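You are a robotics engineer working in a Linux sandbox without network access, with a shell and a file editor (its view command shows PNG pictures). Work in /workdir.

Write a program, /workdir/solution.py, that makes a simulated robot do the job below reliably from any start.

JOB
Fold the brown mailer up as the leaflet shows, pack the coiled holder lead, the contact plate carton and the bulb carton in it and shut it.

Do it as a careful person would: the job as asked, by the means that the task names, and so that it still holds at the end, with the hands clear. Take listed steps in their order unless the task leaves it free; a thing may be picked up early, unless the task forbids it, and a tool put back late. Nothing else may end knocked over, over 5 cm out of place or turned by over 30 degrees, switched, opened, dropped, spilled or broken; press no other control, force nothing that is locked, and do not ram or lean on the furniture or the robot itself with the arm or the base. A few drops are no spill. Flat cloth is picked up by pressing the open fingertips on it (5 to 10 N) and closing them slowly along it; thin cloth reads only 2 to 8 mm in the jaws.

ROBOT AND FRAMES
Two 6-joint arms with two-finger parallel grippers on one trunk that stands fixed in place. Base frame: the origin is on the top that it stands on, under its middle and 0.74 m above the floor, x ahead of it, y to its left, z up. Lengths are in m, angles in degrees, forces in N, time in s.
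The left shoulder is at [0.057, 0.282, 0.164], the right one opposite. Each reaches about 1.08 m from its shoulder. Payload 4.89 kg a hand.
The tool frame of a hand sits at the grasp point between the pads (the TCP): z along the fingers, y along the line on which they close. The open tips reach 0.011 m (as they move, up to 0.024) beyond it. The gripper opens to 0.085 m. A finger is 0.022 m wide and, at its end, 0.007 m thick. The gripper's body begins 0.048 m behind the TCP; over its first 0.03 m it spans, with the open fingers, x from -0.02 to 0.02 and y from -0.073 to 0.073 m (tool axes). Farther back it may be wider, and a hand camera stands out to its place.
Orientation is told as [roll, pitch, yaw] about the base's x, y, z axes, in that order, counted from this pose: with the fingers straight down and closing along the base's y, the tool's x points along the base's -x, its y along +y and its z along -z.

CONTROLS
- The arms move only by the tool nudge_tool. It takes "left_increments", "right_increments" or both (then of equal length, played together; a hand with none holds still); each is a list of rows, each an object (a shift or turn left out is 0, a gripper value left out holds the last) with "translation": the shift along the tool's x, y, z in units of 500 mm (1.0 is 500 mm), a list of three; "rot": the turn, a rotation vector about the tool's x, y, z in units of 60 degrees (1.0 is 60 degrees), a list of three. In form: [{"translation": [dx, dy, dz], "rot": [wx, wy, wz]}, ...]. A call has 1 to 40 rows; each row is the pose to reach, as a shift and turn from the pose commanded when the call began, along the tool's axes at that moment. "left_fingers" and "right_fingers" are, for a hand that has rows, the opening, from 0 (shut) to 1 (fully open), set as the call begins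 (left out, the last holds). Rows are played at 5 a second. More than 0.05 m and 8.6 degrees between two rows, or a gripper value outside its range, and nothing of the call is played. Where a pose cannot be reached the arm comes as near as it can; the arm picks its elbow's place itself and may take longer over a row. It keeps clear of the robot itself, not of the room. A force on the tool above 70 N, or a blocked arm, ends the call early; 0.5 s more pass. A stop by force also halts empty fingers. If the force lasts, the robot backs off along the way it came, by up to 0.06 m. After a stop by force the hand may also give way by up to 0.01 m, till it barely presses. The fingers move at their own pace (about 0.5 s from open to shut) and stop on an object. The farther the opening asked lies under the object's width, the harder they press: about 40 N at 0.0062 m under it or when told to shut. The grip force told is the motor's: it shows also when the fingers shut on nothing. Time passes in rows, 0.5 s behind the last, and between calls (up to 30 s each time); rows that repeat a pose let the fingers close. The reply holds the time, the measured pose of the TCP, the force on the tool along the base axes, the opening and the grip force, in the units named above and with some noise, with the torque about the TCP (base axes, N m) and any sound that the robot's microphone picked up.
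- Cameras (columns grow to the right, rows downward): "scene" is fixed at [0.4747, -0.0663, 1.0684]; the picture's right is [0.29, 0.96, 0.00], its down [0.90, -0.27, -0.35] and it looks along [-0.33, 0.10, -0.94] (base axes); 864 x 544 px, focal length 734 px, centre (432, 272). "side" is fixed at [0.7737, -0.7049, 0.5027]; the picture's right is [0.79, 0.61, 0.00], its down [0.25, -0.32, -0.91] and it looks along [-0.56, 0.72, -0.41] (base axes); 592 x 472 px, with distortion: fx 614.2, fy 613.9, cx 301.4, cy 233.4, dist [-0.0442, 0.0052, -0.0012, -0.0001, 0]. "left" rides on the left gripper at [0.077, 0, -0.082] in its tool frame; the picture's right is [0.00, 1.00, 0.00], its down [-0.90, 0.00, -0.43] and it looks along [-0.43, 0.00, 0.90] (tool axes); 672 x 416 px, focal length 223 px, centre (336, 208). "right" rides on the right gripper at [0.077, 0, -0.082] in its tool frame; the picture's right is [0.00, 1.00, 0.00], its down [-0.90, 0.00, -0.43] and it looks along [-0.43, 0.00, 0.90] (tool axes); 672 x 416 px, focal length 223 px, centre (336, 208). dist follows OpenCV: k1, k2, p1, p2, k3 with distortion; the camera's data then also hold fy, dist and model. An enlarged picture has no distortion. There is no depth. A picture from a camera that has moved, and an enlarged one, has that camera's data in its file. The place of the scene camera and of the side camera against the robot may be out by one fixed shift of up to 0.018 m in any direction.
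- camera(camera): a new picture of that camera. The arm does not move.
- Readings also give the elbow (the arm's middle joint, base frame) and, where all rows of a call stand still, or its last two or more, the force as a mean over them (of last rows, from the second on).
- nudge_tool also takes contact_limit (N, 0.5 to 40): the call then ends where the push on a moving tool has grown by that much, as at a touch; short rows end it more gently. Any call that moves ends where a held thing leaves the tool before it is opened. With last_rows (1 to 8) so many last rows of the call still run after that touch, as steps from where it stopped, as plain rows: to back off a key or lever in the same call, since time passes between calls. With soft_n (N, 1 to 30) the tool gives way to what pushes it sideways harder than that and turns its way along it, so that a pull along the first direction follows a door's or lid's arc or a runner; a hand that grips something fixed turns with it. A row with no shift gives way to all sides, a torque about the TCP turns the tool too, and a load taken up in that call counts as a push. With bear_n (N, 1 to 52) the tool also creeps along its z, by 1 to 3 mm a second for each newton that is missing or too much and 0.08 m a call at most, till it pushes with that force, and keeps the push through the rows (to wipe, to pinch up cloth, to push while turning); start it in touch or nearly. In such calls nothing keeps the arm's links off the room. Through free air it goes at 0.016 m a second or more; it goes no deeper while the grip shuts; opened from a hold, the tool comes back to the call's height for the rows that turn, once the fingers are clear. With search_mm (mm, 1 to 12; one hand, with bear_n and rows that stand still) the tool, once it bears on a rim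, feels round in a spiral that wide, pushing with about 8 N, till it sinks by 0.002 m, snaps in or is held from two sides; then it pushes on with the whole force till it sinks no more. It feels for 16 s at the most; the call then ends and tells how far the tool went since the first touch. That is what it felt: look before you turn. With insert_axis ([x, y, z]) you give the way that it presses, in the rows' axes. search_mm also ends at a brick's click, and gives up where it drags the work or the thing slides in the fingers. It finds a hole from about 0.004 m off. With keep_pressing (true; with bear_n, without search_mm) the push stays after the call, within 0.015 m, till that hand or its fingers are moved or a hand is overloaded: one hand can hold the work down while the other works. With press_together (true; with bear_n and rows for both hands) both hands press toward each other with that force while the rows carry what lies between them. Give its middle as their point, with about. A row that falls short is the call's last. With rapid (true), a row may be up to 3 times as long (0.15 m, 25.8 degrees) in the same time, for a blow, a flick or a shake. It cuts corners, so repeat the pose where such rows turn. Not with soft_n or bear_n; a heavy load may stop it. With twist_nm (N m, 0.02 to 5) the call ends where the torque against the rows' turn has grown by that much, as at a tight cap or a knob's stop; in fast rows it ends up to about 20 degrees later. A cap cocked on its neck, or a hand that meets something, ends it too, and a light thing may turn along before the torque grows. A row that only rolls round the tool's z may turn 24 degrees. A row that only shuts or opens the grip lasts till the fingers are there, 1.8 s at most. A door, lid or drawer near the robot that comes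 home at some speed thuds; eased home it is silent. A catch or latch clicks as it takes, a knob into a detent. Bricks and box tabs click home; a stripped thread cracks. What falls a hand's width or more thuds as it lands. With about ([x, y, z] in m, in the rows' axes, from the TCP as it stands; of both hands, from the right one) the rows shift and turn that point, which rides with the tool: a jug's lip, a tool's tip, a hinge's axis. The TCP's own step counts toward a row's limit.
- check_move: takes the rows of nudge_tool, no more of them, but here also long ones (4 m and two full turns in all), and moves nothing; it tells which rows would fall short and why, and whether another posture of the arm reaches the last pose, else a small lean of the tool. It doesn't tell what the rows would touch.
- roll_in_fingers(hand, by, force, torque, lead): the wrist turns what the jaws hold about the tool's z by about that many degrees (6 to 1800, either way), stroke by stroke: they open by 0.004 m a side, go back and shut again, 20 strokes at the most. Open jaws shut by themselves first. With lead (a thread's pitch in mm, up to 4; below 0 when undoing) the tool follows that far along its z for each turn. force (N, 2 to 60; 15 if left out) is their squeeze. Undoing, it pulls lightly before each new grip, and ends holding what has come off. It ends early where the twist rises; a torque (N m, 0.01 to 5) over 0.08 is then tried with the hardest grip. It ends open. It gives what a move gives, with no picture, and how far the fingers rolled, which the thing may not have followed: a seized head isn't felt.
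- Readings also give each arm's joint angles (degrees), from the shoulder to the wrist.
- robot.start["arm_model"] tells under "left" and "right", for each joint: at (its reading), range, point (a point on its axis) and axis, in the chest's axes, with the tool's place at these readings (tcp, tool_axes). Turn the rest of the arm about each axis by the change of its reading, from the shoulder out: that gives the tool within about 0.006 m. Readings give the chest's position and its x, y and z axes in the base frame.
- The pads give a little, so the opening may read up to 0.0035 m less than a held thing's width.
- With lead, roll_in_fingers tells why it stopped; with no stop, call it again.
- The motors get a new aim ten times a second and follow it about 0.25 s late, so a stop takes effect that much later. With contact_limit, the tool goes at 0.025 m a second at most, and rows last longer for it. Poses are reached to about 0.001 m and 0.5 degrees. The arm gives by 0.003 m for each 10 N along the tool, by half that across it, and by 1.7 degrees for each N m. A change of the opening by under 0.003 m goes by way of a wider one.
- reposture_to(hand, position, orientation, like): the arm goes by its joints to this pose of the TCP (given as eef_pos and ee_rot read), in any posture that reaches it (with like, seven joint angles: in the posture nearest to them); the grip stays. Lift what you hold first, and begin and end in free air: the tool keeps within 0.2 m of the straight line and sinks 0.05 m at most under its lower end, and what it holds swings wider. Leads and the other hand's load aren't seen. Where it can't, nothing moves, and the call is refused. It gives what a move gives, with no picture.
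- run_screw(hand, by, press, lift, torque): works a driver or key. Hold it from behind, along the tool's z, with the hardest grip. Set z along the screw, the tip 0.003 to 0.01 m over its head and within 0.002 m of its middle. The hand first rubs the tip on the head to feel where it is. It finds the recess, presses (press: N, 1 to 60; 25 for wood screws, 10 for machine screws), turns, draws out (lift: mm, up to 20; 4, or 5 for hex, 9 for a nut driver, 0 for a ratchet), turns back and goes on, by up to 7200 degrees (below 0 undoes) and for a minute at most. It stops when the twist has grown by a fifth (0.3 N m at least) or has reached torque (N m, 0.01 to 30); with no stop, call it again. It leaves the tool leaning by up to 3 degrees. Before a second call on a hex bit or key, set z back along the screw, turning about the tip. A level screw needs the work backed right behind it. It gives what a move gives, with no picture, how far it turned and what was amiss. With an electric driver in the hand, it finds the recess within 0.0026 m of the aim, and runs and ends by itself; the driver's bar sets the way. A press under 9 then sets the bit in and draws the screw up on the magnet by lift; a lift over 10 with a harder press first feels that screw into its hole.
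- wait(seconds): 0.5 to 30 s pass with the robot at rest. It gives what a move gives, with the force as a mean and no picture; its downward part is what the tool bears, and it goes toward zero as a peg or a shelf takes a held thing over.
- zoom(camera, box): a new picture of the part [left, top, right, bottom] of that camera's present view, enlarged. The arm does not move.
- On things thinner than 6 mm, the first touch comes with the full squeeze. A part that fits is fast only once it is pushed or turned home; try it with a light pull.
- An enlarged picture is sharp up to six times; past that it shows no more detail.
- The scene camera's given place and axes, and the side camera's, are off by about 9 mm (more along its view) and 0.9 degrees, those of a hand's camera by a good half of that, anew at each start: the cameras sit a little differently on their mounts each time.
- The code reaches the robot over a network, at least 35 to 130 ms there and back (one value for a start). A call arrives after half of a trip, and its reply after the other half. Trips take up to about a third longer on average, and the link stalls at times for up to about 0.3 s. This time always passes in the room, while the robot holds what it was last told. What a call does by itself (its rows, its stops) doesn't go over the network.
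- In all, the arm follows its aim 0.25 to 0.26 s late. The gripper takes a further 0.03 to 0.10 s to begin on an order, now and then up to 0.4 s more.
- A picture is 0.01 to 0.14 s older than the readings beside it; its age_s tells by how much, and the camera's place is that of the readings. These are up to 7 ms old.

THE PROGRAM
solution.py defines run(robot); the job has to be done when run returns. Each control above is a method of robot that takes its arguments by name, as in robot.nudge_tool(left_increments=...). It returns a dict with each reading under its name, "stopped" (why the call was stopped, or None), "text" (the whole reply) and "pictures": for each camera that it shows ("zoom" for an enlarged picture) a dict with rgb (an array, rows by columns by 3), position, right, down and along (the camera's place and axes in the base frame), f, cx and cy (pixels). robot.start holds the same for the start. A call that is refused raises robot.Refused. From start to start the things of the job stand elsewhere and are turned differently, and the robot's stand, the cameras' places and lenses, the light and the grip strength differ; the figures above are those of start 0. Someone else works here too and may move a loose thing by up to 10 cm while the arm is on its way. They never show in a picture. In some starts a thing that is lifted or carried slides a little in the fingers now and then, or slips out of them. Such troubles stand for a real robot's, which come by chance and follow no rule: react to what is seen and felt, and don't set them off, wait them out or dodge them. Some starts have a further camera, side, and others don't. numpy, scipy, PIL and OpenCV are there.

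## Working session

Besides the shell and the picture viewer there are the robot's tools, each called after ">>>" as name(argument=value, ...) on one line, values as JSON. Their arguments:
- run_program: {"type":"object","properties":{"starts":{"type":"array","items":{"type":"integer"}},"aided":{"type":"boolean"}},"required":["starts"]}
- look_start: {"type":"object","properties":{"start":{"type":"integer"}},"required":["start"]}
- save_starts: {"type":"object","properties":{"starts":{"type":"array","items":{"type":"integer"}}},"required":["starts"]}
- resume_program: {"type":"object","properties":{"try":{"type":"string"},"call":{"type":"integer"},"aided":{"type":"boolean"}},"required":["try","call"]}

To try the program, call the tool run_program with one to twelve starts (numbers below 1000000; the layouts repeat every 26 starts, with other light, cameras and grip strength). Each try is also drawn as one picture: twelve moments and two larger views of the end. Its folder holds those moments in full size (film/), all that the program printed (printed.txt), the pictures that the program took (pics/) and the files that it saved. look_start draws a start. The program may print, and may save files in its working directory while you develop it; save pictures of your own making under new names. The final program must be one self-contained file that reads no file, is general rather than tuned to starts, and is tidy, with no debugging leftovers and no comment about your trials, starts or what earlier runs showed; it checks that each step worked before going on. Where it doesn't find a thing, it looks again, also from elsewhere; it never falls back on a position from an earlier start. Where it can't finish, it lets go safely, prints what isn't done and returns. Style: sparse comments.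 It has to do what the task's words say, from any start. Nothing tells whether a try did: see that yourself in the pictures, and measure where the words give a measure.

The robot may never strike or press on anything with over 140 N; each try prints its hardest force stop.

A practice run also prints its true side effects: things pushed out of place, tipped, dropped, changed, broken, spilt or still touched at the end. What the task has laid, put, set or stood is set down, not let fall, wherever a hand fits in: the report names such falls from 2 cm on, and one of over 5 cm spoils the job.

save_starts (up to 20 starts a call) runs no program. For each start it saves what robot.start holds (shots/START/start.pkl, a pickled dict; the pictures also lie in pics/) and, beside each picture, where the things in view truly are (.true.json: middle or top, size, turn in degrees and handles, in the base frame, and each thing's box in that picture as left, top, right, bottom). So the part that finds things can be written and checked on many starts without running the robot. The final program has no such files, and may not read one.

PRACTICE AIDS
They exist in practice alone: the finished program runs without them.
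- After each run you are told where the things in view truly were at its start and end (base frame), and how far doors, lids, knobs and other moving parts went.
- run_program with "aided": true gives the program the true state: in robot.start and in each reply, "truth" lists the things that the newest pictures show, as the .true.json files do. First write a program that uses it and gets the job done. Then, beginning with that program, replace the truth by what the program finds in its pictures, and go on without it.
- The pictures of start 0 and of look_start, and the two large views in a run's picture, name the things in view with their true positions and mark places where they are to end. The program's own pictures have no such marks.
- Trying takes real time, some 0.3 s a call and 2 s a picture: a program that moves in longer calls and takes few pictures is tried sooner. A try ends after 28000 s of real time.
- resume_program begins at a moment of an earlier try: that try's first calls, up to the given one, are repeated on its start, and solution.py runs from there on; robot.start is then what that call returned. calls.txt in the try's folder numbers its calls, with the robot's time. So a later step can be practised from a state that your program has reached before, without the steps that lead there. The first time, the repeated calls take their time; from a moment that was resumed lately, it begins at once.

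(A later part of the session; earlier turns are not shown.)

```bash
cd /workdir && cat dev/p/40_fold.py
```

```text
def on_wall(end, angle, r, y, inward=0):
    """A point r from the crease of the front (end 1) or back (end -1) wall, with the wall at this angle."""
    out = WALL_X + r * cos(angle) - inward * sin(angle)
    return vec(end * out, y, CARD / 2 + r * sin(angle) + inward * cos(angle))


class Folder(Scene):
    """The folding of the tray. Card springs back, so each crease is bent well past its place and held there."""

    def pinch(self, hand):
        if not 1.5 < hand.grip(0) < 6:
            raise Trouble('the card is not between the fingers')

    def slide(self, hand, *goals):
        """Draws the mailer over the table by the wall that a hand holds."""
        start, held = self.box, hand.aim
        way = [f for a, b in zip((start,) + goals, goals) for f in a.toward(b)]
        hand.move(*[start.carry(held, f) for f in way])
        self.box = goals[-1]
        if hand.opening() < 1.5:
            raise Trouble('the mailer slipped out of the fingers')

    def station(self, yaw):
        """Where the mailer is worked on: turned so that the flaps of one side overhang the table's edge."""
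        return Frame(self.rig.edge - 80, float(np.interp(yaw, [-62, 0, 62, 95], [-15, 0, 10, 0])), yaw)

    def way_to_station(self):
        first = self.station(95)
        return Frame(*first.c[:2], self.box.yaw), first

    def prise_front(self, hand, y):
        """Lifts the flat front wall by the friction of a fingertip pressed against its edge."""
        def at(angle, overlap):
            return self.pose(on_wall(1, angle, 54.7 - overlap, y, -CARD / 2) + 6.5 * EX + 0.3 * UP, DOWN, EY)

        def push(angle):
            return hand.force() @ self.box.R @ vec(cos(angle), 0, sin(angle))

        overlap, wanted = -3.0, 16
        hand.move(shifted(at(0, overlap), 5 * UP))
        hand.settle(at(0, overlap))
        while push(0) < 0.8 * wanted:
            overlap += 1.5 if push(0) < 1.5 else (wanted - push(0)) / 2.5
            if overlap > 13:
                raise Trouble('the edge of the front wall is not felt')
            hand.move(*[at(0, overlap)] * 3)
        stages = (0, 4, 10, 18, 28, 40, 57)
        for a, b in zip(stages, stages[1:]):
            hand.move(at((a + b) / 2, overlap), *[at(b, overlap)] * 3)
            overlap += np.clip((wanted - push(b)) / 3, -1, 1)
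        hand.move(at(50, 0), at(38, -4), shifted(at(30, -14), 15 * UP))

    def take_front(self):
        """One hand pins the bottom while the other lifts the front wall and takes it between the fingers."""
        hand, pin, y = self.left, self.right, 35
        self.approach(pin, lambda: self.pose((-10, -10, 60), DOWN, -EX, 70), 70)
        pin.move(self.pose((-10, -10, 8), DOWN, -EX, 70))
        pin.press(self.pose((-10, -10, CARD), DOWN, -EX, 70), 42)
        if not self.track(hand):
            raise Trouble('the mailer has moved')
        hand.glide(self.pose((125, y, 60), DOWN, EY), grip=0)
        self.prise_front(hand, y)

        def scoop(angle, r, inward=0):
            return self.pose(on_wall(1, angle, r, y, inward), lean(EX, 35), EY, 28)

        hand.move(backed(scoop(27, 55), 20), grip=28)
        hand.move(backed(scoop(27, 55), -10), scoop(42, 45, 6), scoop(55, 44, 12), scoop(55, 24, 12))
        hand.move(scoop(55, 24, 6), scoop(55, 24), grip=0)
        self.pinch(hand)
        self.rest(pin)
        return y

    def raise_front(self):
        hand, y = self.left, self.take_front()

        def roll(*angles):
            hand.move(*[self.pose(on_wall(1, a, 24, y), lean(EX, 90 - a), EY) for a in angles])

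        roll(*steps(55, 90, 7))
        self.angles['front'] = 90
        self.slide(hand, *self.way_to_station())
        roll(*steps(90, 144, 7))
        self.rig.wait(30)
        roll(*steps(144, 88, 7))
        self.angles['front'] = 85
        hand.grip(30)
        self.rest(hand)
        self.track(self.right)
        self.expect('front', 70, 100)

    def raise_back(self):
        """Rolls the back wall up by its ear, which overhangs the table's edge."""
        hand = self.right

        def at(angle, lift=0):
            radial = vec(-cos(angle), 0, sin(angle))
            return self.pose(on_wall(-1, angle, 33, -101) + lift * UP, EY - radial, radial)

        self.approach(hand, lambda: shifted(backed(at(0), 60), 100 * UP), 30)
        hand.move(backed(at(0), 60))
        hand.move(at(0), at(0))
        self.pinch(hand)
        hand.move(*[at(a, min(2, a / 10)) for a in steps(0, 149, 7)])
        self.rig.wait(30)
        hand.move(*[at(a, 1) for a in steps(149, 90, 8)], at(90))
        self.angles.update(back=83, lid=0)
        hand.grip(25)
        hand.move(backed(at(90), 60))
        self.rest(hand)
        self.track(hand)
        self.expect('back', 70, 100)

    def hold(self, hand, yaw):
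        """A hand takes the front wall near its own end and turns the mailer; it keeps hold."""
        def at(z):
            return self.pose((52, hand.side * 45, z), DOWN, hand.side * EY)

        self.approach(hand, lambda: at(85), 44)
        hand.move(at(27))
        hand.move(at(24), at(24), grip=0)
        self.pinch(hand)
        self.angles['front'] = 90
        self.slide(hand, self.station(yaw))
        self.track(self.hand(-hand.side))

    def let_go(self, hand):
        hand.grip(30)
        self.rest(hand)

    def against(self, point, normal, z, x):
        """The pose whose foremost fingertip corner lies on a face."""
        a, b, c = axes(z, x).T @ normal
        return self.pose(point + max(11 * abs(a) + 6.5 * abs(b), 8 * abs(a) + 13 * abs(b) + 6 * c) * normal, z, x)

    def fold_ear(self, end, side):
        """A shut finger sweeps an ear inward till it lies against its wall."""
        hand, off = self.hand(side), self.box.R @ vec(0, side * 50, 20)
        crease = on_wall(end, self.angles['front' if end > 0 else 'back'], 16.5, side * 80, -CARD / 2)

        def at(angle):
            along, normal = vec(-end * sin(angle), side * cos(angle), 0), vec(end * cos(angle), side * sin(angle), 0)
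            z = -unit(vec(-end * np.interp(angle, [60, 150], [0.15, 0.4]), 1.1 * side, 1))
            return self.against(crease + 34 * along + 1.5 * normal, normal, z, EX)

        hand.glide(shifted(at(-25), 1.5 * off), grip=0)
        hand.move(at(-25))
        hand.move(*[at(a) for a in range(-10, 171, 15)])
        self.rig.wait(10)
        hand.move(*[at(a) for a in range(155, 60, -15)], shifted(at(65), off))
        self.angles['front ear' if end > 0 else 'back ear', side] = 100

    def straighten_back(self, side):
        z = -unit(vec(-0.27, 1.1 * side, 1))
        self.hand(side).move(*[self.against(vec(x, side * y, 36), -EX, z, EX)
                               for x, y in ((0, 170), (-90, 170), (-90, 62), (-49, 62), (-49, 62), (-75, 62), (-75, 170))])

    def fold_ears(self, side):
        self.fold_ear(1, side)
        self.fold_ear(-1, side)
        self.straighten_back(side)

    def close_side(self, side):
        """Raises a side flap between the open fingers; the outer finger rolls it over, the inner one tucks it down."""
        hand, wide, clicks = self.hand(side), 42, self.rig.clicks

        def at(out, up, tilt, offset, opening=wide):
            tip = vec(6, side * (out + offset * cos(tilt)), up - offset * sin(tilt))
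            return self.pose(tip, lean(side * EY, tilt), EX, opening)

        def raised(a):
            return at(WALL_Y + 92 * cos(a) + 1.5 * sin(a), 1.5 + 92 * sin(a) - 1.5 * cos(a),
                      np.interp(a, [50, 90], [90, 60]), wide / 2 + 6.5)

        def rolled(a):
            return at(79.3 + 32 * cos(a) + 1.5 * sin(a), 58 + 32 * sin(a) - 1.5 * cos(a),
                      np.interp(a, [90, 120, 150, 180], [60, 45, 30, 20]), wide / 2 + np.interp(a, [140, 180], [6.5, 3]))

        clear = shifted(raised(-14), self.box.R @ (side * 60 * EY))
        hand.glide(shifted(clear, 120 * UP), grip=wide)
        hand.move(clear, raised(-14))
        hand.move(*[raised(a) for a in range(0, 91, 10)], *[rolled(a) for a in range(100, 181, 10)])
        hand.move(*[at(86.5, up, tilt, -wide / 2) for up, tilt in ((35, 10), (25, 5), (16, 3))])
        for opening in (30, 22, 15):
            hand.move(*[at(85.5, 16, 0, -opening / 2, opening)] * 3, grip=opening)
        self.seat_tab(side, clicks)

    def seat_tab(self, side, clicks):
        """Wide open, a finger's pad holds the inner wall over its slot while the finger's link presses the tab in."""
        hand, outward = self.hand(side), self.box.R @ (side * EY)

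        def at(pad, up=17, opening=85):
            return self.pose((6, side * (pad + opening / 2), up), DOWN, EX, opening)

        for opening in (38, 62, 85):
            hand.move(*[at(72, 16, opening)] * 2, grip=opening)
        for push in (9, 12, 15):
            pad = 73
            while (missing := push + hand.force() @ outward) > 1:
                pad += min(4, missing / 1.6)
                if pad > 92:
                    raise Trouble('the inner wall is not felt')
                hand.move(*[at(pad)] * 3)
            hand.press(at(pad, 13), 35)
            hand.move(at(pad - 2, 15), at(69))
            if self.rig.clicks > clicks:
                hand.move(at(66), at(66, 80))
                self.angles.update({(name, side): 90 for name in ('outer', 'top', 'inner', 'front ear', 'back ear')})
                self.rest(hand)
                return
        raise Trouble('the tab of a side wall did not click into its slot')

    def on_lid(self, r):
        """The point of the lid's middle line that lies r from the bottom's crease."""
        return folded(self.angles, [list(PANELS).index('lid')], vec(-WALL_X - r, 0, CARD / 2)[None])[0]

    def fold_wing(self, side):
        """Rolls a wing of the upright lid over with one finger, and squeezes it flat against the lid."""
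        hand, wide = self.hand(side), 52

        def at(out, x, tilt=0, offset=wide / 2, opening=wide):
            tip = (x - offset * cos(tilt), side * (out - offset * sin(tilt)), 99)
            return self.pose(tip, vec(sin(tilt), -side * cos(tilt), 0), UP, opening)

        def rolled(a):
            crease, r = np.interp(a, [-25, 0, 80, 135], [-70, -49, -47, -60]), np.interp(a, [0, 90], [37, 35])
            return at(72.3 + r * cos(a) + 1.5 * sin(a), crease + r * sin(a) - 1.5 * cos(a),
                      np.interp(a, [0, 90, 130], [40, 10, 0]), wide / 2 + np.interp(a, [50, 110], [6.5, 0]))

        self.fly(hand, shifted(rolled(-25), self.box.R @ (side * 70 * EY)), wide)
        hand.move(rolled(-25))
        hand.move(*[rolled(a) for a in range(0, 136, 9)], at(22, -36))
        for opening in (32, 25, 18, 12.5):
            hand.move(*[at(22, -66, 0, -opening / 2, opening)] * 3, grip=opening)
        hand.move(*[at(22, -68, 0, -14, 28)] * 2, grip=28)
        hand.move(at(150, -68, 0, -14, 28))
        self.angles['wing', side] = 92
        self.rest(hand)
```

```bash
cd /workdir && cat dev/p/50_pack.py dev/p/60_shut.py dev/p/t_all.py
```

```text
class Grasp:
    """A way to take a thing: the hand leans toward one of its ends, with its camera on the other side."""

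    def __init__(self, item, turn, tilt, high):
        self.item, self.turn, self.tilt = item, turn, tilt
        self.askew = not item.round and turn % 90 != 0
        self.width = np.ptp(item.corners @ level(turn + 90))
        self.along, self.up = (8, item.size[2] - 8) if high else (-5, min(4.5 + 11 * sin(tilt), 11.5))

    def at(self, frame, floor=0, roll=0):
        """The hand's pose on the thing; with roll, the thing stands tilted on one of its lower edges."""
        toward, foot = level(frame.yaw + self.turn), frame.c + floor * UP
        p, R = tool(foot + self.along * toward + self.up * UP, lean(toward, self.tilt), -toward, self.width)
        edge, S = foot + np.sign(roll) * self.width / 2 * np.cross(toward, UP), spin(roll * toward)
        return edge + S @ (p - edge), S @ R

    def within(self, box, x, y, floor, roll=0):
        return self.at(Frame(*box.point((x, y, 0))[:2], box.yaw - self.turn), floor, roll)

    def near(self, frame):
        return shifted(backed(self.at(frame), 35), 12 * UP)

    def over(self, frame):
        return backed(self.near(frame), 40)

    def way(self, frame):
        return self.over(frame), self.near(frame), self.at(frame)


class Packer(Folder):
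    """Moving the things: out of the flaps' way before the folding, into the tray after it."""

    def others(self, item):
        return [other for other in self.items if other is not item]

    def inside(self, item):
        x, y, _ = self.box.local(item.frame.c)
        return abs(x) < WALL_X - 10 and abs(y) < WALL_Y - 15

    def standing(self):
        return self.box if 'back' in self.angles else None

    def grasps(self, item, frame, box, packing):
        """The grasps that the nearer arm can make without meeting the lid of this box, best first."""
        hand = self.hand(frame.c[1])
        outward = bearing(unit(frame.c - hand.arm.base) + 0.7 * EX)
        options = [Grasp(item, turn, tilt, packing and item is self.bulb)
                   for turn in range(0, 360, 180 if packing and not item.round else 15)
                   for tilt in ((30,) if packing else (30, 40, 50))]
        for grasp in sorted(options, key=lambda g: g.tilt / 30 + g.askew + g.width / 50 - cos(frame.yaw + g.turn - outward)):
            pose = grasp.at(frame)
            fingers = pose[0] + np.outer([1, -1], pose[1][:, 1]) * (grasp.width / 2 + 19)
            onward = [grasp.near(frame), grasp.within(box, 15, hand.side * 200, 40)] if packing else []
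            if (all(other.distance(fingers).min() > 13 for other in self.others(item))
                    and hand.can(*grasp.way(frame), *onward, box=box)):
                yield grasp

    def ready(self, item, frame):
        """Whether a thing at this frame can be taken for packing, with a margin."""
        hand, box = self.hand(frame.c[1]), self.standing() or self.station(0)
        worse = Frame(*(frame.c + 8 * unit(hand.arm.base - frame.c) + 5 * hand.side * EY)[:2], frame.yaw)
        return all(any(self.grasps(item, f, Frame(box.c[0], box.c[1] + 12 * hand.side, box.yaw), True)) for f in (worse, frame))

    def take(self, hand, grasp):
        """Looks at the thing from close by and lifts it; tells whether it was still there and came along."""
        item, before = grasp.item, grasp.item.frame
        hand.glide(grasp.over(before), grip=min(85, grasp.width + 24), arc=True)
        self.find(item, hand)
        if (norm(item.frame.c - before.c) > 12 or abs(item.frame.yaw - before.yaw) > 20
                or norm(hand.aim[0] - grasp.over(before)[0]) > 10):
            return False
        hand.move(grasp.near(item.frame))
        if not hand.move(grasp.at(item.frame), contact_limit=8):
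            hand.grip((item.size[1] if grasp.askew else grasp.width) - 6)
        hand.move(grasp.near(item.frame))
        return self.holds(hand, grasp)

    def holds(self, hand, grasp):
        least = grasp.item.size[1] if grasp.askew else grasp.width
        return hand.read('grip_force') > 8 and least - 4 < hand.opening() < grasp.width + 7

    def set_down(self, hand, pose):
        """Lowers the held thing till it stands and lets it go; tells whether it came all the way down."""
        hand.move(*[shifted(pose, up * UP) for up in (12, 9, 6, 4, 2, 0, -1, -1)], contact_limit=4)
        if hand.pose()[0][2] > pose[0][2] + 10:
            return False
        hand.grip(hand.opening() + 7)
        hand.move(backed(pose, 85))
        return True

    def swept(self):
        """The places on the table that the mailer passes over while it is folded."""
        stages = (({}, (self.box,) + self.way_to_station()),
                  ({'front': 90, 'back': 90}, [self.station(yaw) for yaw in (95, 62, 0, -62)]))
        return np.concatenate([frame.point(folded(angles, *FACES)) for angles, way in stages
                               for a, b in zip(way, way[1:]) for frame in a.toward(b)])[:, :2]

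    def free_places(self, item, swept):
        """Bare places near the table's edge, nearest first."""
        hand = self.hand(item.frame.c[1])
        self.rest(hand)
        view, patch = hand.look(), np.array([r * level(a) for r in (0, 20, 42) for a in range(0, 360, 30)])
        places = [vec(self.rig.edge - x, hand.side * y, 0) for x in (55, 85, 115) for y in range(250, 420, 20)]
        return sorted((p for p in places if norm(p - hand.arm.base) > 175 and np.linalg.norm(swept - p[:2], axis=1).min() > 62
                       and all(other.distance(p) > 58 for other in self.others(item))
                       and np.mean(pick(view.table, view.project(p + patch)) + (item.distance(p + patch) < 25) > 0) > 0.85),
                      key=lambda p: norm(p - item.frame.c))

    def park(self, item, swept):
        """Moves a thing to a free place and turns it so that it can be taken for packing."""
        hand, places, box = self.hand(item.frame.c[1]), self.free_places(item, swept), self.standing()
        for grasp in itertools.islice(self.grasps(item, item.frame, box, False), 4):
            for place, off in itertools.product(places[:8], (0, -20, 20, -40, 40, -60, 60)):
                goal = Frame(*place[:2], bearing(place - hand.arm.base) + off - grasp.turn)
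                if self.ready(item, goal) and hand.can(*grasp.way(item.frame)[:2], grasp.at(goal, 40), *grasp.way(goal)[::-2], box=box):
                    if self.take(hand, grasp):
                        hand.glide(grasp.at(goal, 40), arc=True)
                        if self.holds(hand, grasp) and not self.set_down(hand, grasp.at(goal)):
                            raise Trouble(f'the {item.name} cannot be set down')
                    self.find(item, hand)
                    return self.rest(hand)
        raise Trouble(f'no way is found to move the {item.name} aside')

    def clear_table(self):
        swept = self.swept()
        points = np.column_stack([swept, np.zeros(len(swept))])
        for _ in range(8):
            item = next((item for item in sorted(self.items, key=lambda i: -i.frame.c[0])
                         if item.distance(points).min() < 22 or not self.ready(item, item.frame)), None)
            if item is None:
                return
            self.park(item, swept)
        raise Trouble('the table cannot be cleared for folding')

    def put_in(self, item, x, y, roll):
        """One attempt to bring a thing from the table into the tray."""
        hand = self.hand(item.frame.c[1])
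        grasp = next(self.grasps(item, item.frame, self.box, True), None)

        def way():
            return [grasp.within(self.box, *place) for place in (
                (15, hand.side * 200, 40), (15, hand.side * 150, 72), (15, 0.7 * y, 72), (x + 12, 0.8 * y, 62, roll),
                (x, y, 20, roll))]

        if grasp is None:
            return self.park(item, self.box.point(folded(self.angles, *FACES))[:, :2])
        if self.take(hand, grasp):
            hand.glide(way()[0], arc=True)
        for _ in range(3):
            if not self.holds(hand, grasp):
                self.rest(hand)
                return self.find(item, hand)
            self.track(self.hand(-hand.side))
            hand.move(*way()[:-1])
            if not hand.move(way()[-1], contact_limit=5) and self.holds(hand, grasp) and self.set_down(hand, grasp.within(self.box, x, y, CARD, roll)):
                return self.look_in(hand, item)
            hand.move(*way()[-2::-1])
        raise Trouble(f'the {item.name} does not go into the tray')

    def look_in(self, hand, item):
        hand.glide(eye(self.box.point((15, 0, 235)), self.box.yaw), grip=60)
        self.track(self.hand(-hand.side))
        self.find(item, hand)

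    def pack(self, item, x, y, roll):
        """Things at the ends of the row are set down tilted, which keeps the gripper's knuckles off the side walls."""
        hand = self.hand(item.frame.c[1])
        for _ in range(6):
            self.put_in(item, x, y, roll)
            if self.inside(item):
                return self.rest(hand)
        raise Trouble(f'the {item.name} is not in the tray')

    def pack_all(self):
        self.pack(self.coil, -12, -38, -20)
        self.pack(self.plates, -8, 45, 20)
        self.pack(self.bulb, -4, 4, 0)


def upward(a):
    return vec(cos(a), 0, sin(a))


class Shutter(Packer):
    """The right hand holds the tray down while the left one bends the tuck flap and brings the lid home."""

    def steady(self):
        def at(z):
            return self.pose((5, -88, z), lean(-EY, 18), -EY, 60)

        self.approach(self.right, lambda: at(100), 60)
        self.right.move(at(64))
        self.right.press(at(57), 18)

    def bend_tuck(self):
        hand, crease = self.left, vec(-70, 10, 156)

        def at(angle, out=16):
            return self.pose(crease + out * upward(98 - angle), -upward(98 - angle), EY)

        def above(up):
            return self.pose(crease + (-3, 0, up), lean(EX, 5), EY)

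        self.fly(hand, above(70), 45)
        hand.move(above(16))
        self.pinch(hand)
        hand.move(*[at(a) for a in range(20, 101, 10)], at(100), at(85), at(70), at(60))
        hand.grip(30)
        hand.move(at(60, 70), shifted(at(60, 70), 40 * UP))
        self.angles['tuck'] = 50

    def lower_lid(self):
        """With one finger on the lid and the other on the tuck flap, steers the flap in behind the front wall."""
        hand, span, lever = self.left, 33, 25

        def at(slope, tilt, opening, inset=12, hinge=-51):
            pad = vec(hinge, 10, WALL_TOP) + (100.6 - inset) * upward(slope) + 1.5 * upward(slope + 90)
            return self.pose(pad + opening / 2 * upward(-tilt), lean(EX, tilt), EY, opening)

        def clamp(slope, tuck):
            x, _, z = lever * upward(-tuck) + 1.5 * (upward(90 - tuck) - UP)
            return (slope, math.degrees(math.asin(-z / span)) - slope, span, math.sqrt(span ** 2 - z ** 2) - x,
                    np.interp(tuck, [80, 110], [-51, -56]))

        self.fly(hand, shifted(at(112, 8, 80), 65 * UP), 80)
        hand.move(at(112, 8, 80), *[at(a, np.interp(a, [34, 80], [-10, 8]), 80) for a in range(104, 33, -10)])
        for opening in (65, 50, span):
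            hand.move(*[at(34, -10, opening)] * 2, grip=opening)
        hand.move(*[at(*clamp(34, a)) for a in (50, 60, 70, 80, 90, 100, 107, 114)])
        hand.move(*[at(*clamp(a, 114)) for a in (30, 26, 22, 19)])
        rest = 42, clamp(19, 114)[3], -54
        hand.move(at(18, 25, *rest), at(17, 10, *rest), at(16, -6, *rest), grip=42)
        hand.move(*[at(a, -6, *rest) for a in (12, 8, 4, 1, 0, -1, -1)])
        self.rig.wait(20)
        hand.move(at(10, -6, *rest), shifted(at(10, -6, *rest), 60 * UP))
        self.angles.update(back=88, lid=90, tuck=90)

    def shut(self):
        self.steady()
        if 'tuck' not in self.angles:
            self.bend_tuck()
        self.lower_lid()
        self.rest(self.left)
        self.right.move(backed(self.right.aim, 70))
        self.rest(self.right)
        self.track(self.left)
        self.expect('lid', 82, 100)

PROBE = ()


def plan(j):
    yield 'survey', j.survey
    yield 'clear', j.clear_table
    yield 'front', j.raise_front
    yield 'back', j.raise_back
    for s in (-1, 1):
        yield 'hold', lambda: j.hold(j.hand(-s), -62 * s)
        yield 'ears', lambda: j.fold_ears(s)
        yield 'side', lambda: j.close_side(s)
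        if s < 0: yield 'let go', lambda: j.let_go(j.left)
    yield 'track', lambda: j.track(j.left)
    yield 'wing', lambda: j.fold_wing(1)
    yield 'let go', lambda: j.let_go(j.right)
    yield 'hold', lambda: j.hold(j.left, 62)
    yield 'wing', lambda: j.fold_wing(-1)
    yield 'slide', lambda: (j.slide(j.left, j.station(0)), j.let_go(j.left), j.track(j.left))
    yield 'coil', lambda: j.pack(j.coil, -12, -38, -20)
    yield 'plate', lambda: j.pack(j.plates, -8, 45, 20)
    yield 'bulb', lambda: j.pack(j.bulb, -4, 4, 0)
    yield 'shut', j.shut


def run(robot):
    dev_run(robot, Shutter, plan, globals().get('RESUME'))
```

```bash
cd /workdir && cat dev/p/t_log.py dev/b.sh dev/mk.sh dev/m.sh dev/sub.py dev/show.py dev/mont.py dev/off.py
```

```text
# ---- dev only
import pickle, traceback, time, sys
np.set_printoptions(suppress=True, precision=1, linewidth=170)
SHORT = {'front wall': 'F', 'back wall': 'B', 'left front ear': 'lfe', 'right front ear': 'rfe', 'left back ear': 'lbe', 'right back ear': 'rbe',
         'left outer wall': 'lo', 'right outer wall': 'ro', 'left wall top': 'lt', 'right wall top': 'rt', 'left inner wall': 'li', 'right inner wall': 'ri',
         'left lid wing': 'lw', 'right lid wing': 'rw'}
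import builtins
LOG = []


def say(*a):
    LOG.append(' '.join(map(str, a))); DEV['moves'].append('#' + LOG[-1])


DEV = dict(n=0, job=None, shots=[], truth={}, moves=[])
_call, _fit, _look, _fm = Rig.call, Scene.fit, Hand.look, fit_mailer


def _short(name):
    return name if isinstance(name, str) else name[0].replace('front ear', 'fe').replace('back ear', 'be') + '+-'[name[1] < 0]


def call(self, control, **kw):
    r = _call(self, control, **kw)
    DEV['n'] += 1
    if 'truth' in r:
        DEV['truth'] = {t['name']: t for t in r['truth']}
    if control == 'check_move':
        t = r['text'].split('truth')[0]
        DEV['moves'].append('check ' + t[:230].replace('\n', ' '))
        return r
    if r.get('stopped') and 'as was asked' not in r['stopped']: say(f"   [{DEV['n']}] STOP", r['stopped'][:90])
    for l in r['text'].split('\n'):
        if l.startswith('heard'): say(f"   [{DEV['n']}]", l[:80])
    job = DEV['job']
    if job and job.box and control in ('nudge_tool', 'wait'):
        fr = [f.name for f in traceback.extract_stack()[:-1] if f.name not in ('move', 'glide', 'grip', 'wait', 'run', '<module>', 'settle')]
        DEV['moves'].append(f"{DEV['n']} {'/'.join(fr[-2:])} " + ' '.join(
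            f"{h.name[0]} {job.box.local(h.tip())} F{h.force() @ job.box.R} o{h.opening():.1f} g{h.read('grip_force'):.0f}" for h in self.hands if f'{h.name}_increments' in kw or norm(h.force()) > 3))
        if any(f in globals().get('PROBE', ()) for f in fr[-2:]):
            T = {}
            for c in globals().get('PROBE_CAMS', ('side',)):
                T.update({t['name']: t for t in _call(self, 'camera', camera=c).get('truth', [])}); DEV['n'] += 1
            m = T.get('brown mailer', {})
            DEV['moves'][-1] += f" | {m.get('centre', '')} " + ' '.join(f"{SHORT.get(k[13:], k[13:])}={t['now']:.0f}" for k, t in sorted(T.items()) if 'now' in t and abs(t['now']) > 1.5)
    return r


def look(self):
    pic = self.rig.call('camera', camera=self.name)['pictures'][self.name]
    job = DEV['job']
    DEV['shots'].append(dict(n=DEV['n'], hand=self.name, pic=pic, mount=self.mount.copy(), cast=self.cast, edge=self.rig.edge, truth=DEV['truth'],
                             box=job.box.values() if job.box else None, angles=dict(job.angles)))
    return View(self.rig, pic, self)


def fit_mailer(views, frame, angles, loose=(), hands=()):
    out = _fm(views, frame, angles, loose, hands)
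    say(f"   [{DEV['n']}] fit {views[-1].hand.name[0]}{len(views)}", out[0].values(), 'd', out[0].values() - frame.values(), f'agree {out[2]:.2f}', out[3].round(1),
          *[f'{_short(k)}={v:.0f}' for k, v in out[1].items()])
    T = DEV['truth']
    if T:
        m = T.get('brown mailer', {})
        say('        true', m.get('centre'), m.get('yaw', 90) - 90, *[f"{SHORT.get(k[13:], k[13:])}={t['now']:.0f}" for k, t in T.items() if 'now' in t and abs(t['now']) > 1.5])
    return out


_spot = Item.spot


def spot(self, views):
    ok = _spot(self, views)
    t, job = DEV['truth'].get(self.name), DEV['job']
    say(f"   [{DEV['n']}] spot {self.name[:5]} {views[-1].hand.name[0]}{len(views)}", self.frame.values() if ok else None,
          'local' if ok and job.box and norm(self.frame.c - job.box.c) < 100 else '', job.box.local(self.frame.c)[:2] if ok and job.box and norm(self.frame.c - job.box.c) < 100 else '',
          'true' if t else '', (vec(*t['centre']) * 1000, t['yaw']) if t else '')
    return ok


Rig.call, Hand.look, Item.spot = call, look, spot


def state(job):
    return dict(box=job.box.values().tolist(), angles={k: float(v) for k, v in job.angles.items()}, edge=job.rig.edge,
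                mount=[h.mount.tolist() for h in job.hands], cast=[[float(c) for c in h.cast] for h in job.hands],
                items=[i.frame.values().tolist() if i.frame else None for i in job.items])


def restore(job, s):
    job.box, job.angles, job.rig.edge = Frame(*s['box']), s['angles'], s['edge']
    for h, m, c in zip(job.hands, s['mount'], s['cast']): h.mount, h.cast = np.array(m), c
    for i, f in zip(job.items, s['items']): i.frame = Frame(*f) if f else None


def dev_run(robot, cls, plan, resume=None):
    if resume:
        robot.start['arm_model'] = resume['model']; DEV['n'] = resume['n']
    job = DEV['job'] = cls(robot)
    states = {}
    if resume: restore(job, resume)
    try:
        for k, (name, step) in enumerate(plan(job)):
            if resume and k < resume['k']: continue
            if job.box: states[k] = dict(state(job), n=DEV['n'], k=k, model=robot.start['arm_model'])
            say(f"== {k} {name} at call {DEV['n']}")
            step()
    except Exception:
        tb = traceback.extract_tb(sys.exc_info()[2])
        print('FAIL', k, name, 'call', DEV['n'], repr(sys.exc_info()[1])[:150], '/'.join(f'{f.name}:{f.lineno}' for f in tb[1:][-5:]))
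        for c in ('scene', 'side'):
            try: robot.camera(camera=c)
            except Exception: pass
    pickle.dump(dict(states=states, shots=DEV['shots']), open('dev.pkl', 'wb'))
    open('moves.txt', 'w').write('\n'.join(DEV['moves']))
    open('log.txt', 'w').write('\n'.join(LOG))
#!/bin/bash
# b.sh plan [RUN k]
cd /workdir; extra=""
if [ -n "$2" ]; then python3 dev/res.py $2 $3; extra=t_res.py; fi
dev/mk.sh $(cd dev/p; ls [0-8]*.py) t_log.py $1 $extra
#!/bin/bash
cd /workdir/dev/p; cat "$@" > ../../solution.py; python3 -m py_compile ../../solution.py && echo built
#!/bin/bash
# m.sh RUN [from to]
sed 's/<lambda>\///; s/dev_run\///; s/  */ /g; s/\[ /[/g; s/ \]/]/g; s/(array(//; s/\.,/,/g' /workdir/runs/$1*/moves.txt | awk -v a=${2:-0} -v b=${3:-9999} '{if ($1+0>0) n=$1; if ($1=="#" && $2 ~ /^\[/) n=substr($2,2)+0} n>=a && n<=b' | grep -v 'every row is in reach' | cut -c1-${W:-170}
def sub(p,*pairs):
    p='/workdir/dev/p/'+p; s=open(p).read()
    for a,b in pairs:
        assert s.count(a)==1,(a,s.count(a))
        s=s.replace(a,b)
    open(p,'w').write(s)
def between(p,a,b,new):
    p='/workdir/dev/p/'+p; s=open(p).read(); i=s.index(a); k=s.index(b,i) if b else len(s)
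    open(p,'w').write(s[:i]+new+s[k:])
"""show.py RUN n1,n2,.. [cols width] : overlays of the fit on logged shots"""
exec(open('/workdir/dev/off.py').read())
run=sorted(glob.glob('/workdir/runs/*'),key=os.path.getmtime)[-1] if sys.argv[1]=='-' else sorted(glob.glob('/workdir/runs/%s*'%sys.argv[1]))[0]
D=pickle.load(open(run+'/dev.pkl','rb'))
def view_of(s):
    rig=types.SimpleNamespace(edge=s['edge'],hands=[types.SimpleNamespace(arm=a) for a in ARM.values()]); h=types.SimpleNamespace(name=s['hand'],mount=s['mount'],cast=s['cast'])
    return View(rig,s['pic'],h)
if __name__=='__main__':
    want=[int(a) for a in sys.argv[2].split(',')] if sys.argv[2]!='all' else [s['n'] for s in D['shots'] if s['box'] is not None]
    cols,w=(int(sys.argv[3]),int(sys.argv[4])) if len(sys.argv)>3 else (2,800)
    ims=[]
    for s in D['shots']:
        if s['n'] in want:
            v=view_of(s)
            f,a,ag,db=fit_mailer([v],Frame(*s['box']),s['angles'],[k for k,x in s['angles'].items() if x])
            im=cv2.resize(draw(v,s['pic'],f,a),(w,w*416//672),interpolation=cv2.INTER_AREA); cv2.putText(im,f"{s['n']} {s['hand']} {ag:.2f}",(5,18),0,.6,(0,255,255),2); ims.append(im)
    while len(ims)%cols: ims.append(ims[0]*0)
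    cv2.imwrite('/tmp/a.png',np.vstack([np.hstack(ims[r:r+cols]) for r in range(0,len(ims),cols)]))
import cv2,numpy as np,glob,sys,os
# mont.py run pattern cols width [first last]
run=sorted(glob.glob('/workdir/runs/*'))[-1] if sys.argv[1]=='-' else sorted(glob.glob('/workdir/runs/%s*'%sys.argv[1]))[0]
f=[]
for pat in sys.argv[2].split(','):
    f+=glob.glob(run+'/'+(pat if '/' in pat else 'pics/*'+pat+'*')+'.png')
f=[x for x in sorted(f) if not os.path.basename(x).startswith('000')]
cols=int(sys.argv[3]); w=int(sys.argv[4])
if len(sys.argv)>5: f=f[int(sys.argv[5]):int(sys.argv[6]) if len(sys.argv)>6 else None]
im=[]
for x in f:
    i=cv2.imread(x); i=cv2.resize(i,(w,int(i.shape[0]*w/i.shape[1])),interpolation=cv2.INTER_AREA)
    cv2.putText(i,os.path.basename(x)[:-4],(4,16),0,.55,(0,255,255),2); im.append(i)
h=max(i.shape[0] for i in im)
im=[np.vstack([i,np.zeros((h-i.shape[0],w,3),'u1')]) for i in im]
while len(im)%cols: im.append(im[0]*0)
cv2.imwrite('/tmp/a.png',np.vstack([np.hstack(im[r:r+cols]) for r in range(0,len(im),cols)]))
print(run,len(f))
"""offline helpers: exec the program parts"""
import pickle,glob,json,time,sys,types,os
for f in sorted(glob.glob('/workdir/dev/p/[0-8]*.py')): exec(compile(open(f).read(),f,'exec'))
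np.set_printoptions(suppress=True,precision=2,linewidth=170)
def truth(n):
    T={}
    for f in glob.glob(f'/workdir/shots/{n%26}/pics/*.true.json'):
        for t in json.load(open(f))['things']: T[t['name']]=t
    return T
def true_frame(T):
    known={'brown mailer':(0,0),'brown mailer front wall':(51.3,0),'brown mailer back wall':(-51.3,0),'brown mailer left outer wall':(0,-82.9),'brown mailer right outer wall':(0,82.9)}
    for side,s in (('left',-1),('right',1)):
        if abs(T.get(f'brown mailer {side} outer wall',{}).get('now',9))<2:
            known[f'brown mailer {side} wall top']=(0,s*138.1); known[f'brown mailer {side} inner wall']=(0,s*145.3)
    A=np.array([complex(*v) for k,v in known.items() if k in T]); B=np.array([complex(*T[k].get('pivot',T[k]['centre'])[:2]) for k in known if k in T])*1000
    r=np.sum((B-B.mean())*np.conj(A-A.mean())); r/=abs(r); c=B.mean()-r*A.mean()
    return Frame(c.real,c.imag,math.degrees(np.angle(r)))
def fake():
    rig=types.SimpleNamespace(edge=280)
    H={n:types.SimpleNamespace(name=n,mount=np.zeros(6),cast=None) for n in SIDE}
    return rig,H
def draw(view,pic,frame,angles,zoom=2):
    im=cv2.resize(pic['rgb'][...,::-1],None,fx=zoom,fy=zoom,interpolation=cv2.INTER_CUBIC)
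    _,_,px,n=silhouette(view,frame,angles); off=card_edges(view,px,n,2)
    for p,o in zip(px,off): cv2.circle(im,tuple(np.int32((p+.5)*zoom)),2,(0,0,255) if np.isnan(o) else (0,255,0),-1)
    return im
_s=pickle.load(open('/workdir/shots/8/start.pkl','rb'))
ARM={n:Arm(_s['arm_model'][n],vec(*_s['chest position'])*1000) for n in SIDE}
def info(h,pose):
    q=ARM[h].posture(pose)
    if q is None: return 'none'
    _,_,p,d=ARM[h].forward(q)
    return f"q1 {q[0]:.0f} q3 {q[2]:.0f} q5 {q[4]:.0f} q6 {q[5]:.0f} elbow {p[2].round()} wrist {norm((p[4]-ARM[h].base)[:2]):.0f} z {p[3][2]:.0f} {p[4][2]:.0f}"
```

```bash
cd /workdir && cat dev/res.py; ls runs/065_start11 runs/065_start11/film; tail -30 runs/065_start11/log.txt | cut -c1-200; cat runs/065_start11/printed.txt | head; head -5 runs/065_start11/calls.txt
```

```text
import pickle,glob,sys
run=sorted(glob.glob('/workdir/runs/%s*'%sys.argv[1]))[0]
S=pickle.load(open(run+'/dev.pkl','rb'))['states']; s=S[int(sys.argv[2])]
import json,numpy as np
s['model']=json.loads(json.dumps(s['model'],default=lambda a:a.tolist()))
open('/workdir/dev/p/t_res.py','w').write('\nRESUME = '+repr(s)+'\n')
print('resume',run.split('/')[-1],'call',s['n'])
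runs/065_start11:
calls.txt
dev.pkl
film
film.png
log.txt
moves.txt
pics
printed.txt
solution.py

runs/065_start11/film:
00_0s.png
01_25s.png
02_56s.png
03_85s.png
04_108s.png
05_138s.png
06_234s.png
07_295s.png
08_368s.png
09_479s.png
10_591s.png
11_709s.png
   [257] fit r2 [270.5   3.2   0.2] d [-0.   3.2  0.2] agree 0.95 [0.2 0.1 0.1] front=88 back=85 lid=-4 fe-=89 be-=90 outer-=90 top-=90 inner-=90 fe+=90 be+=89 outer+=90 top+=90 inner+=90 wing+=58 win
        true [0.27, 0.003, 0.002] 0.0 rt=91 lt=83 rfe=89 lfe=89 ro=90 rw=94 lo=90 lw=92 ri=88 li=96 rbe=89
== 17 coil at call 257
   [260] spot coile r1 [ 238.1 -328.6    0. ]   true (array([ 237., -330.,    9.]), -49.0)
   [267] fit r2 [270.8   3.1   0.3] d [ 0.3 -0.2  0.2] agree 0.95 [0.3 0.1 0.2] front=88 back=86 lid=-4 fe-=88 be-=89 outer-=90 top-=90 inner-=90 fe+=90 be+=88 outer+=90 top+=90 inner+=90 wing+=58 win
        true [0.27, 0.003, 0.002] 0.0 lt=83 lo=90 lfe=89 li=96 lbe=89 lw=92 F=90 B=84 lid=-3 rt=91 rfe=89
   [275] fit r2 [270.6   3.4   0.4] d [-0.2  0.3  0. ] agree 0.85 [0.3 0.2 0.2] front=89 back=86 lid=-5 fe-=88 be-=89 outer-=90 top-=90 inner-=90 fe+=90 be+=88 outer+=90 top+=90 inner+=90 wing+=96 win
        true [0.27, 0.003, 0.002] 0.0 F=90 lid=-3 rt=91 lt=83 rw=94 lw=92 rfe=89 lfe=89 li=96 ri=88
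   [276] spot coile r1 [259.8 -34.4   0. ] local [-11.1 -37.7] true (array([259., -35.,  12.]), -63.0)
== 18 plate at call 277
   [280] spot conta l1 [264.9 269.2 -28. ]   true (array([264., 269.,  10.]), 152.0)
   [287] fit r2 [270.7   3.5   0. ] d [ 0.1  0.1 -0.4] agree 0.89 [0.3 0.2 0.2] front=90 back=85 lid=-4 fe-=88 be-=89 outer-=90 top-=90 inner-=90 fe+=89 be+=88 outer+=90 top+=90 inner+=90 wing+=99 win
        true [0.27, 0.003, 0.002] 0.0 rt=91 ro=90 rfe=89 ri=88 rbe=89 rw=94 F=90 B=84 lid=-3 lt=83 lfe=89
   [295] fit r2 [270.9   0.8   0.2] d [ 0.2 -2.7  0.2] agree 0.88 [0.3 0.2 0.2] front=89 back=85 lid=-3 fe-=88 be-=88 outer-=90 top-=90 inner-=90 fe+=89 be+=88 outer+=90 top+=90 inner+=90 wing+=96 win
        true [0.271, 0.0, 0.002] 0.0 F=90 lid=-3 rt=91 rw=94 lt=83 lw=92 rfe=89 lfe=89 ri=88 li=96
   [296] spot conta l1 None   true (array([262.,  46.,  13.]), -180.0)
   [305] spot conta l4 None   true (array([262.,  46.,  13.]), -180.0)
   [314] spot conta r4 [262.5  43.6   4.6] local [-8.2 42.8] true (array([262.,  46.,  13.]), -180.0)
== 19 bulb at call 315
   [318] spot bulb  l1 [263.3 369.1 -14.6]   true (array([263., 371.,  14.]), 166.0)
   [325] fit r2 [271.1   0.6  -0.1] d [ 0.2 -0.2 -0.3] agree 0.90 [0.3 0.2 0.2] front=89 back=85 lid=-4 fe-=88 be-=88 outer-=90 top-=90 inner-=90 fe+=89 be+=88 outer+=90 top+=90 inner+=90 wing+=100 wi
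        true [0.271, 0.0, 0.002] 0.0 rt=91 rfe=89 ro=90 ri=88 rbe=89 rw=94 F=90 B=84 lid=-3 lt=83 lfe=89
   [333] fit r2 [270.8   0.9   0.1] d [-0.3  0.3  0.2] agree 0.91 [0.3 0.2 0.2] front=89 back=85 lid=-4 fe-=88 be-=88 outer-=90 top-=90 inner-=90 fe+=88 be+=88 outer+=90 top+=90 inner+=90 wing+=96 win
        true [0.271, 0.0, 0.002] 0.0 F=90 lid=-3 rt=91 lt=83 rw=94 lw=92 rfe=89 lfe=89 ri=88 li=96
   [334] spot bulb  l1 [264.6   5.4   3.5] local [-6.2  4.4] true (array([264.,   7.,  17.]), 180.0)
== 20 shut at call 335
   [338] fit r2 [270.8   0.7   0. ] d [-0.1 -0.2 -0.1] agree 0.89 [0.2 0.2 0.2] front=87 back=85 lid=-4 fe-=87 be-=87 outer-=90 top-=90 inner-=90 fe+=88 be+=88 outer+=90 top+=90 inner+=90 wing+=112 wi
        true [0.271, 0.0, 0.002] 0.0 lw=92 lt=83 li=96 lo=90 lfe=89 lbe=89 lid=-3 F=90 B=84 rw=94
   [363] fit r2 [271.5   1.    0.4] d [0.8 0.3 0.4] agree 0.97 [0.2 0.2 0.1] front=85 back=92 lid=89 fe-=87 be-=85 outer-=90 top-=90 inner-=90 fe+=88 be+=84 outer+=90 top+=90 inner+=90 wing+=112 wing-
        true [0.271, 0.001, 0.002] 0.0 lt=83 rt=90 lfe=89 rfe=89 lo=90 ro=90 li=96 lw=92 ri=89 rw=94 lbe=90
1 3.4 s nudge_tool
2 6.9 s nudge_tool
3 7.0 s camera
4 9.1 s nudge_tool
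5 9.2 s camera
```

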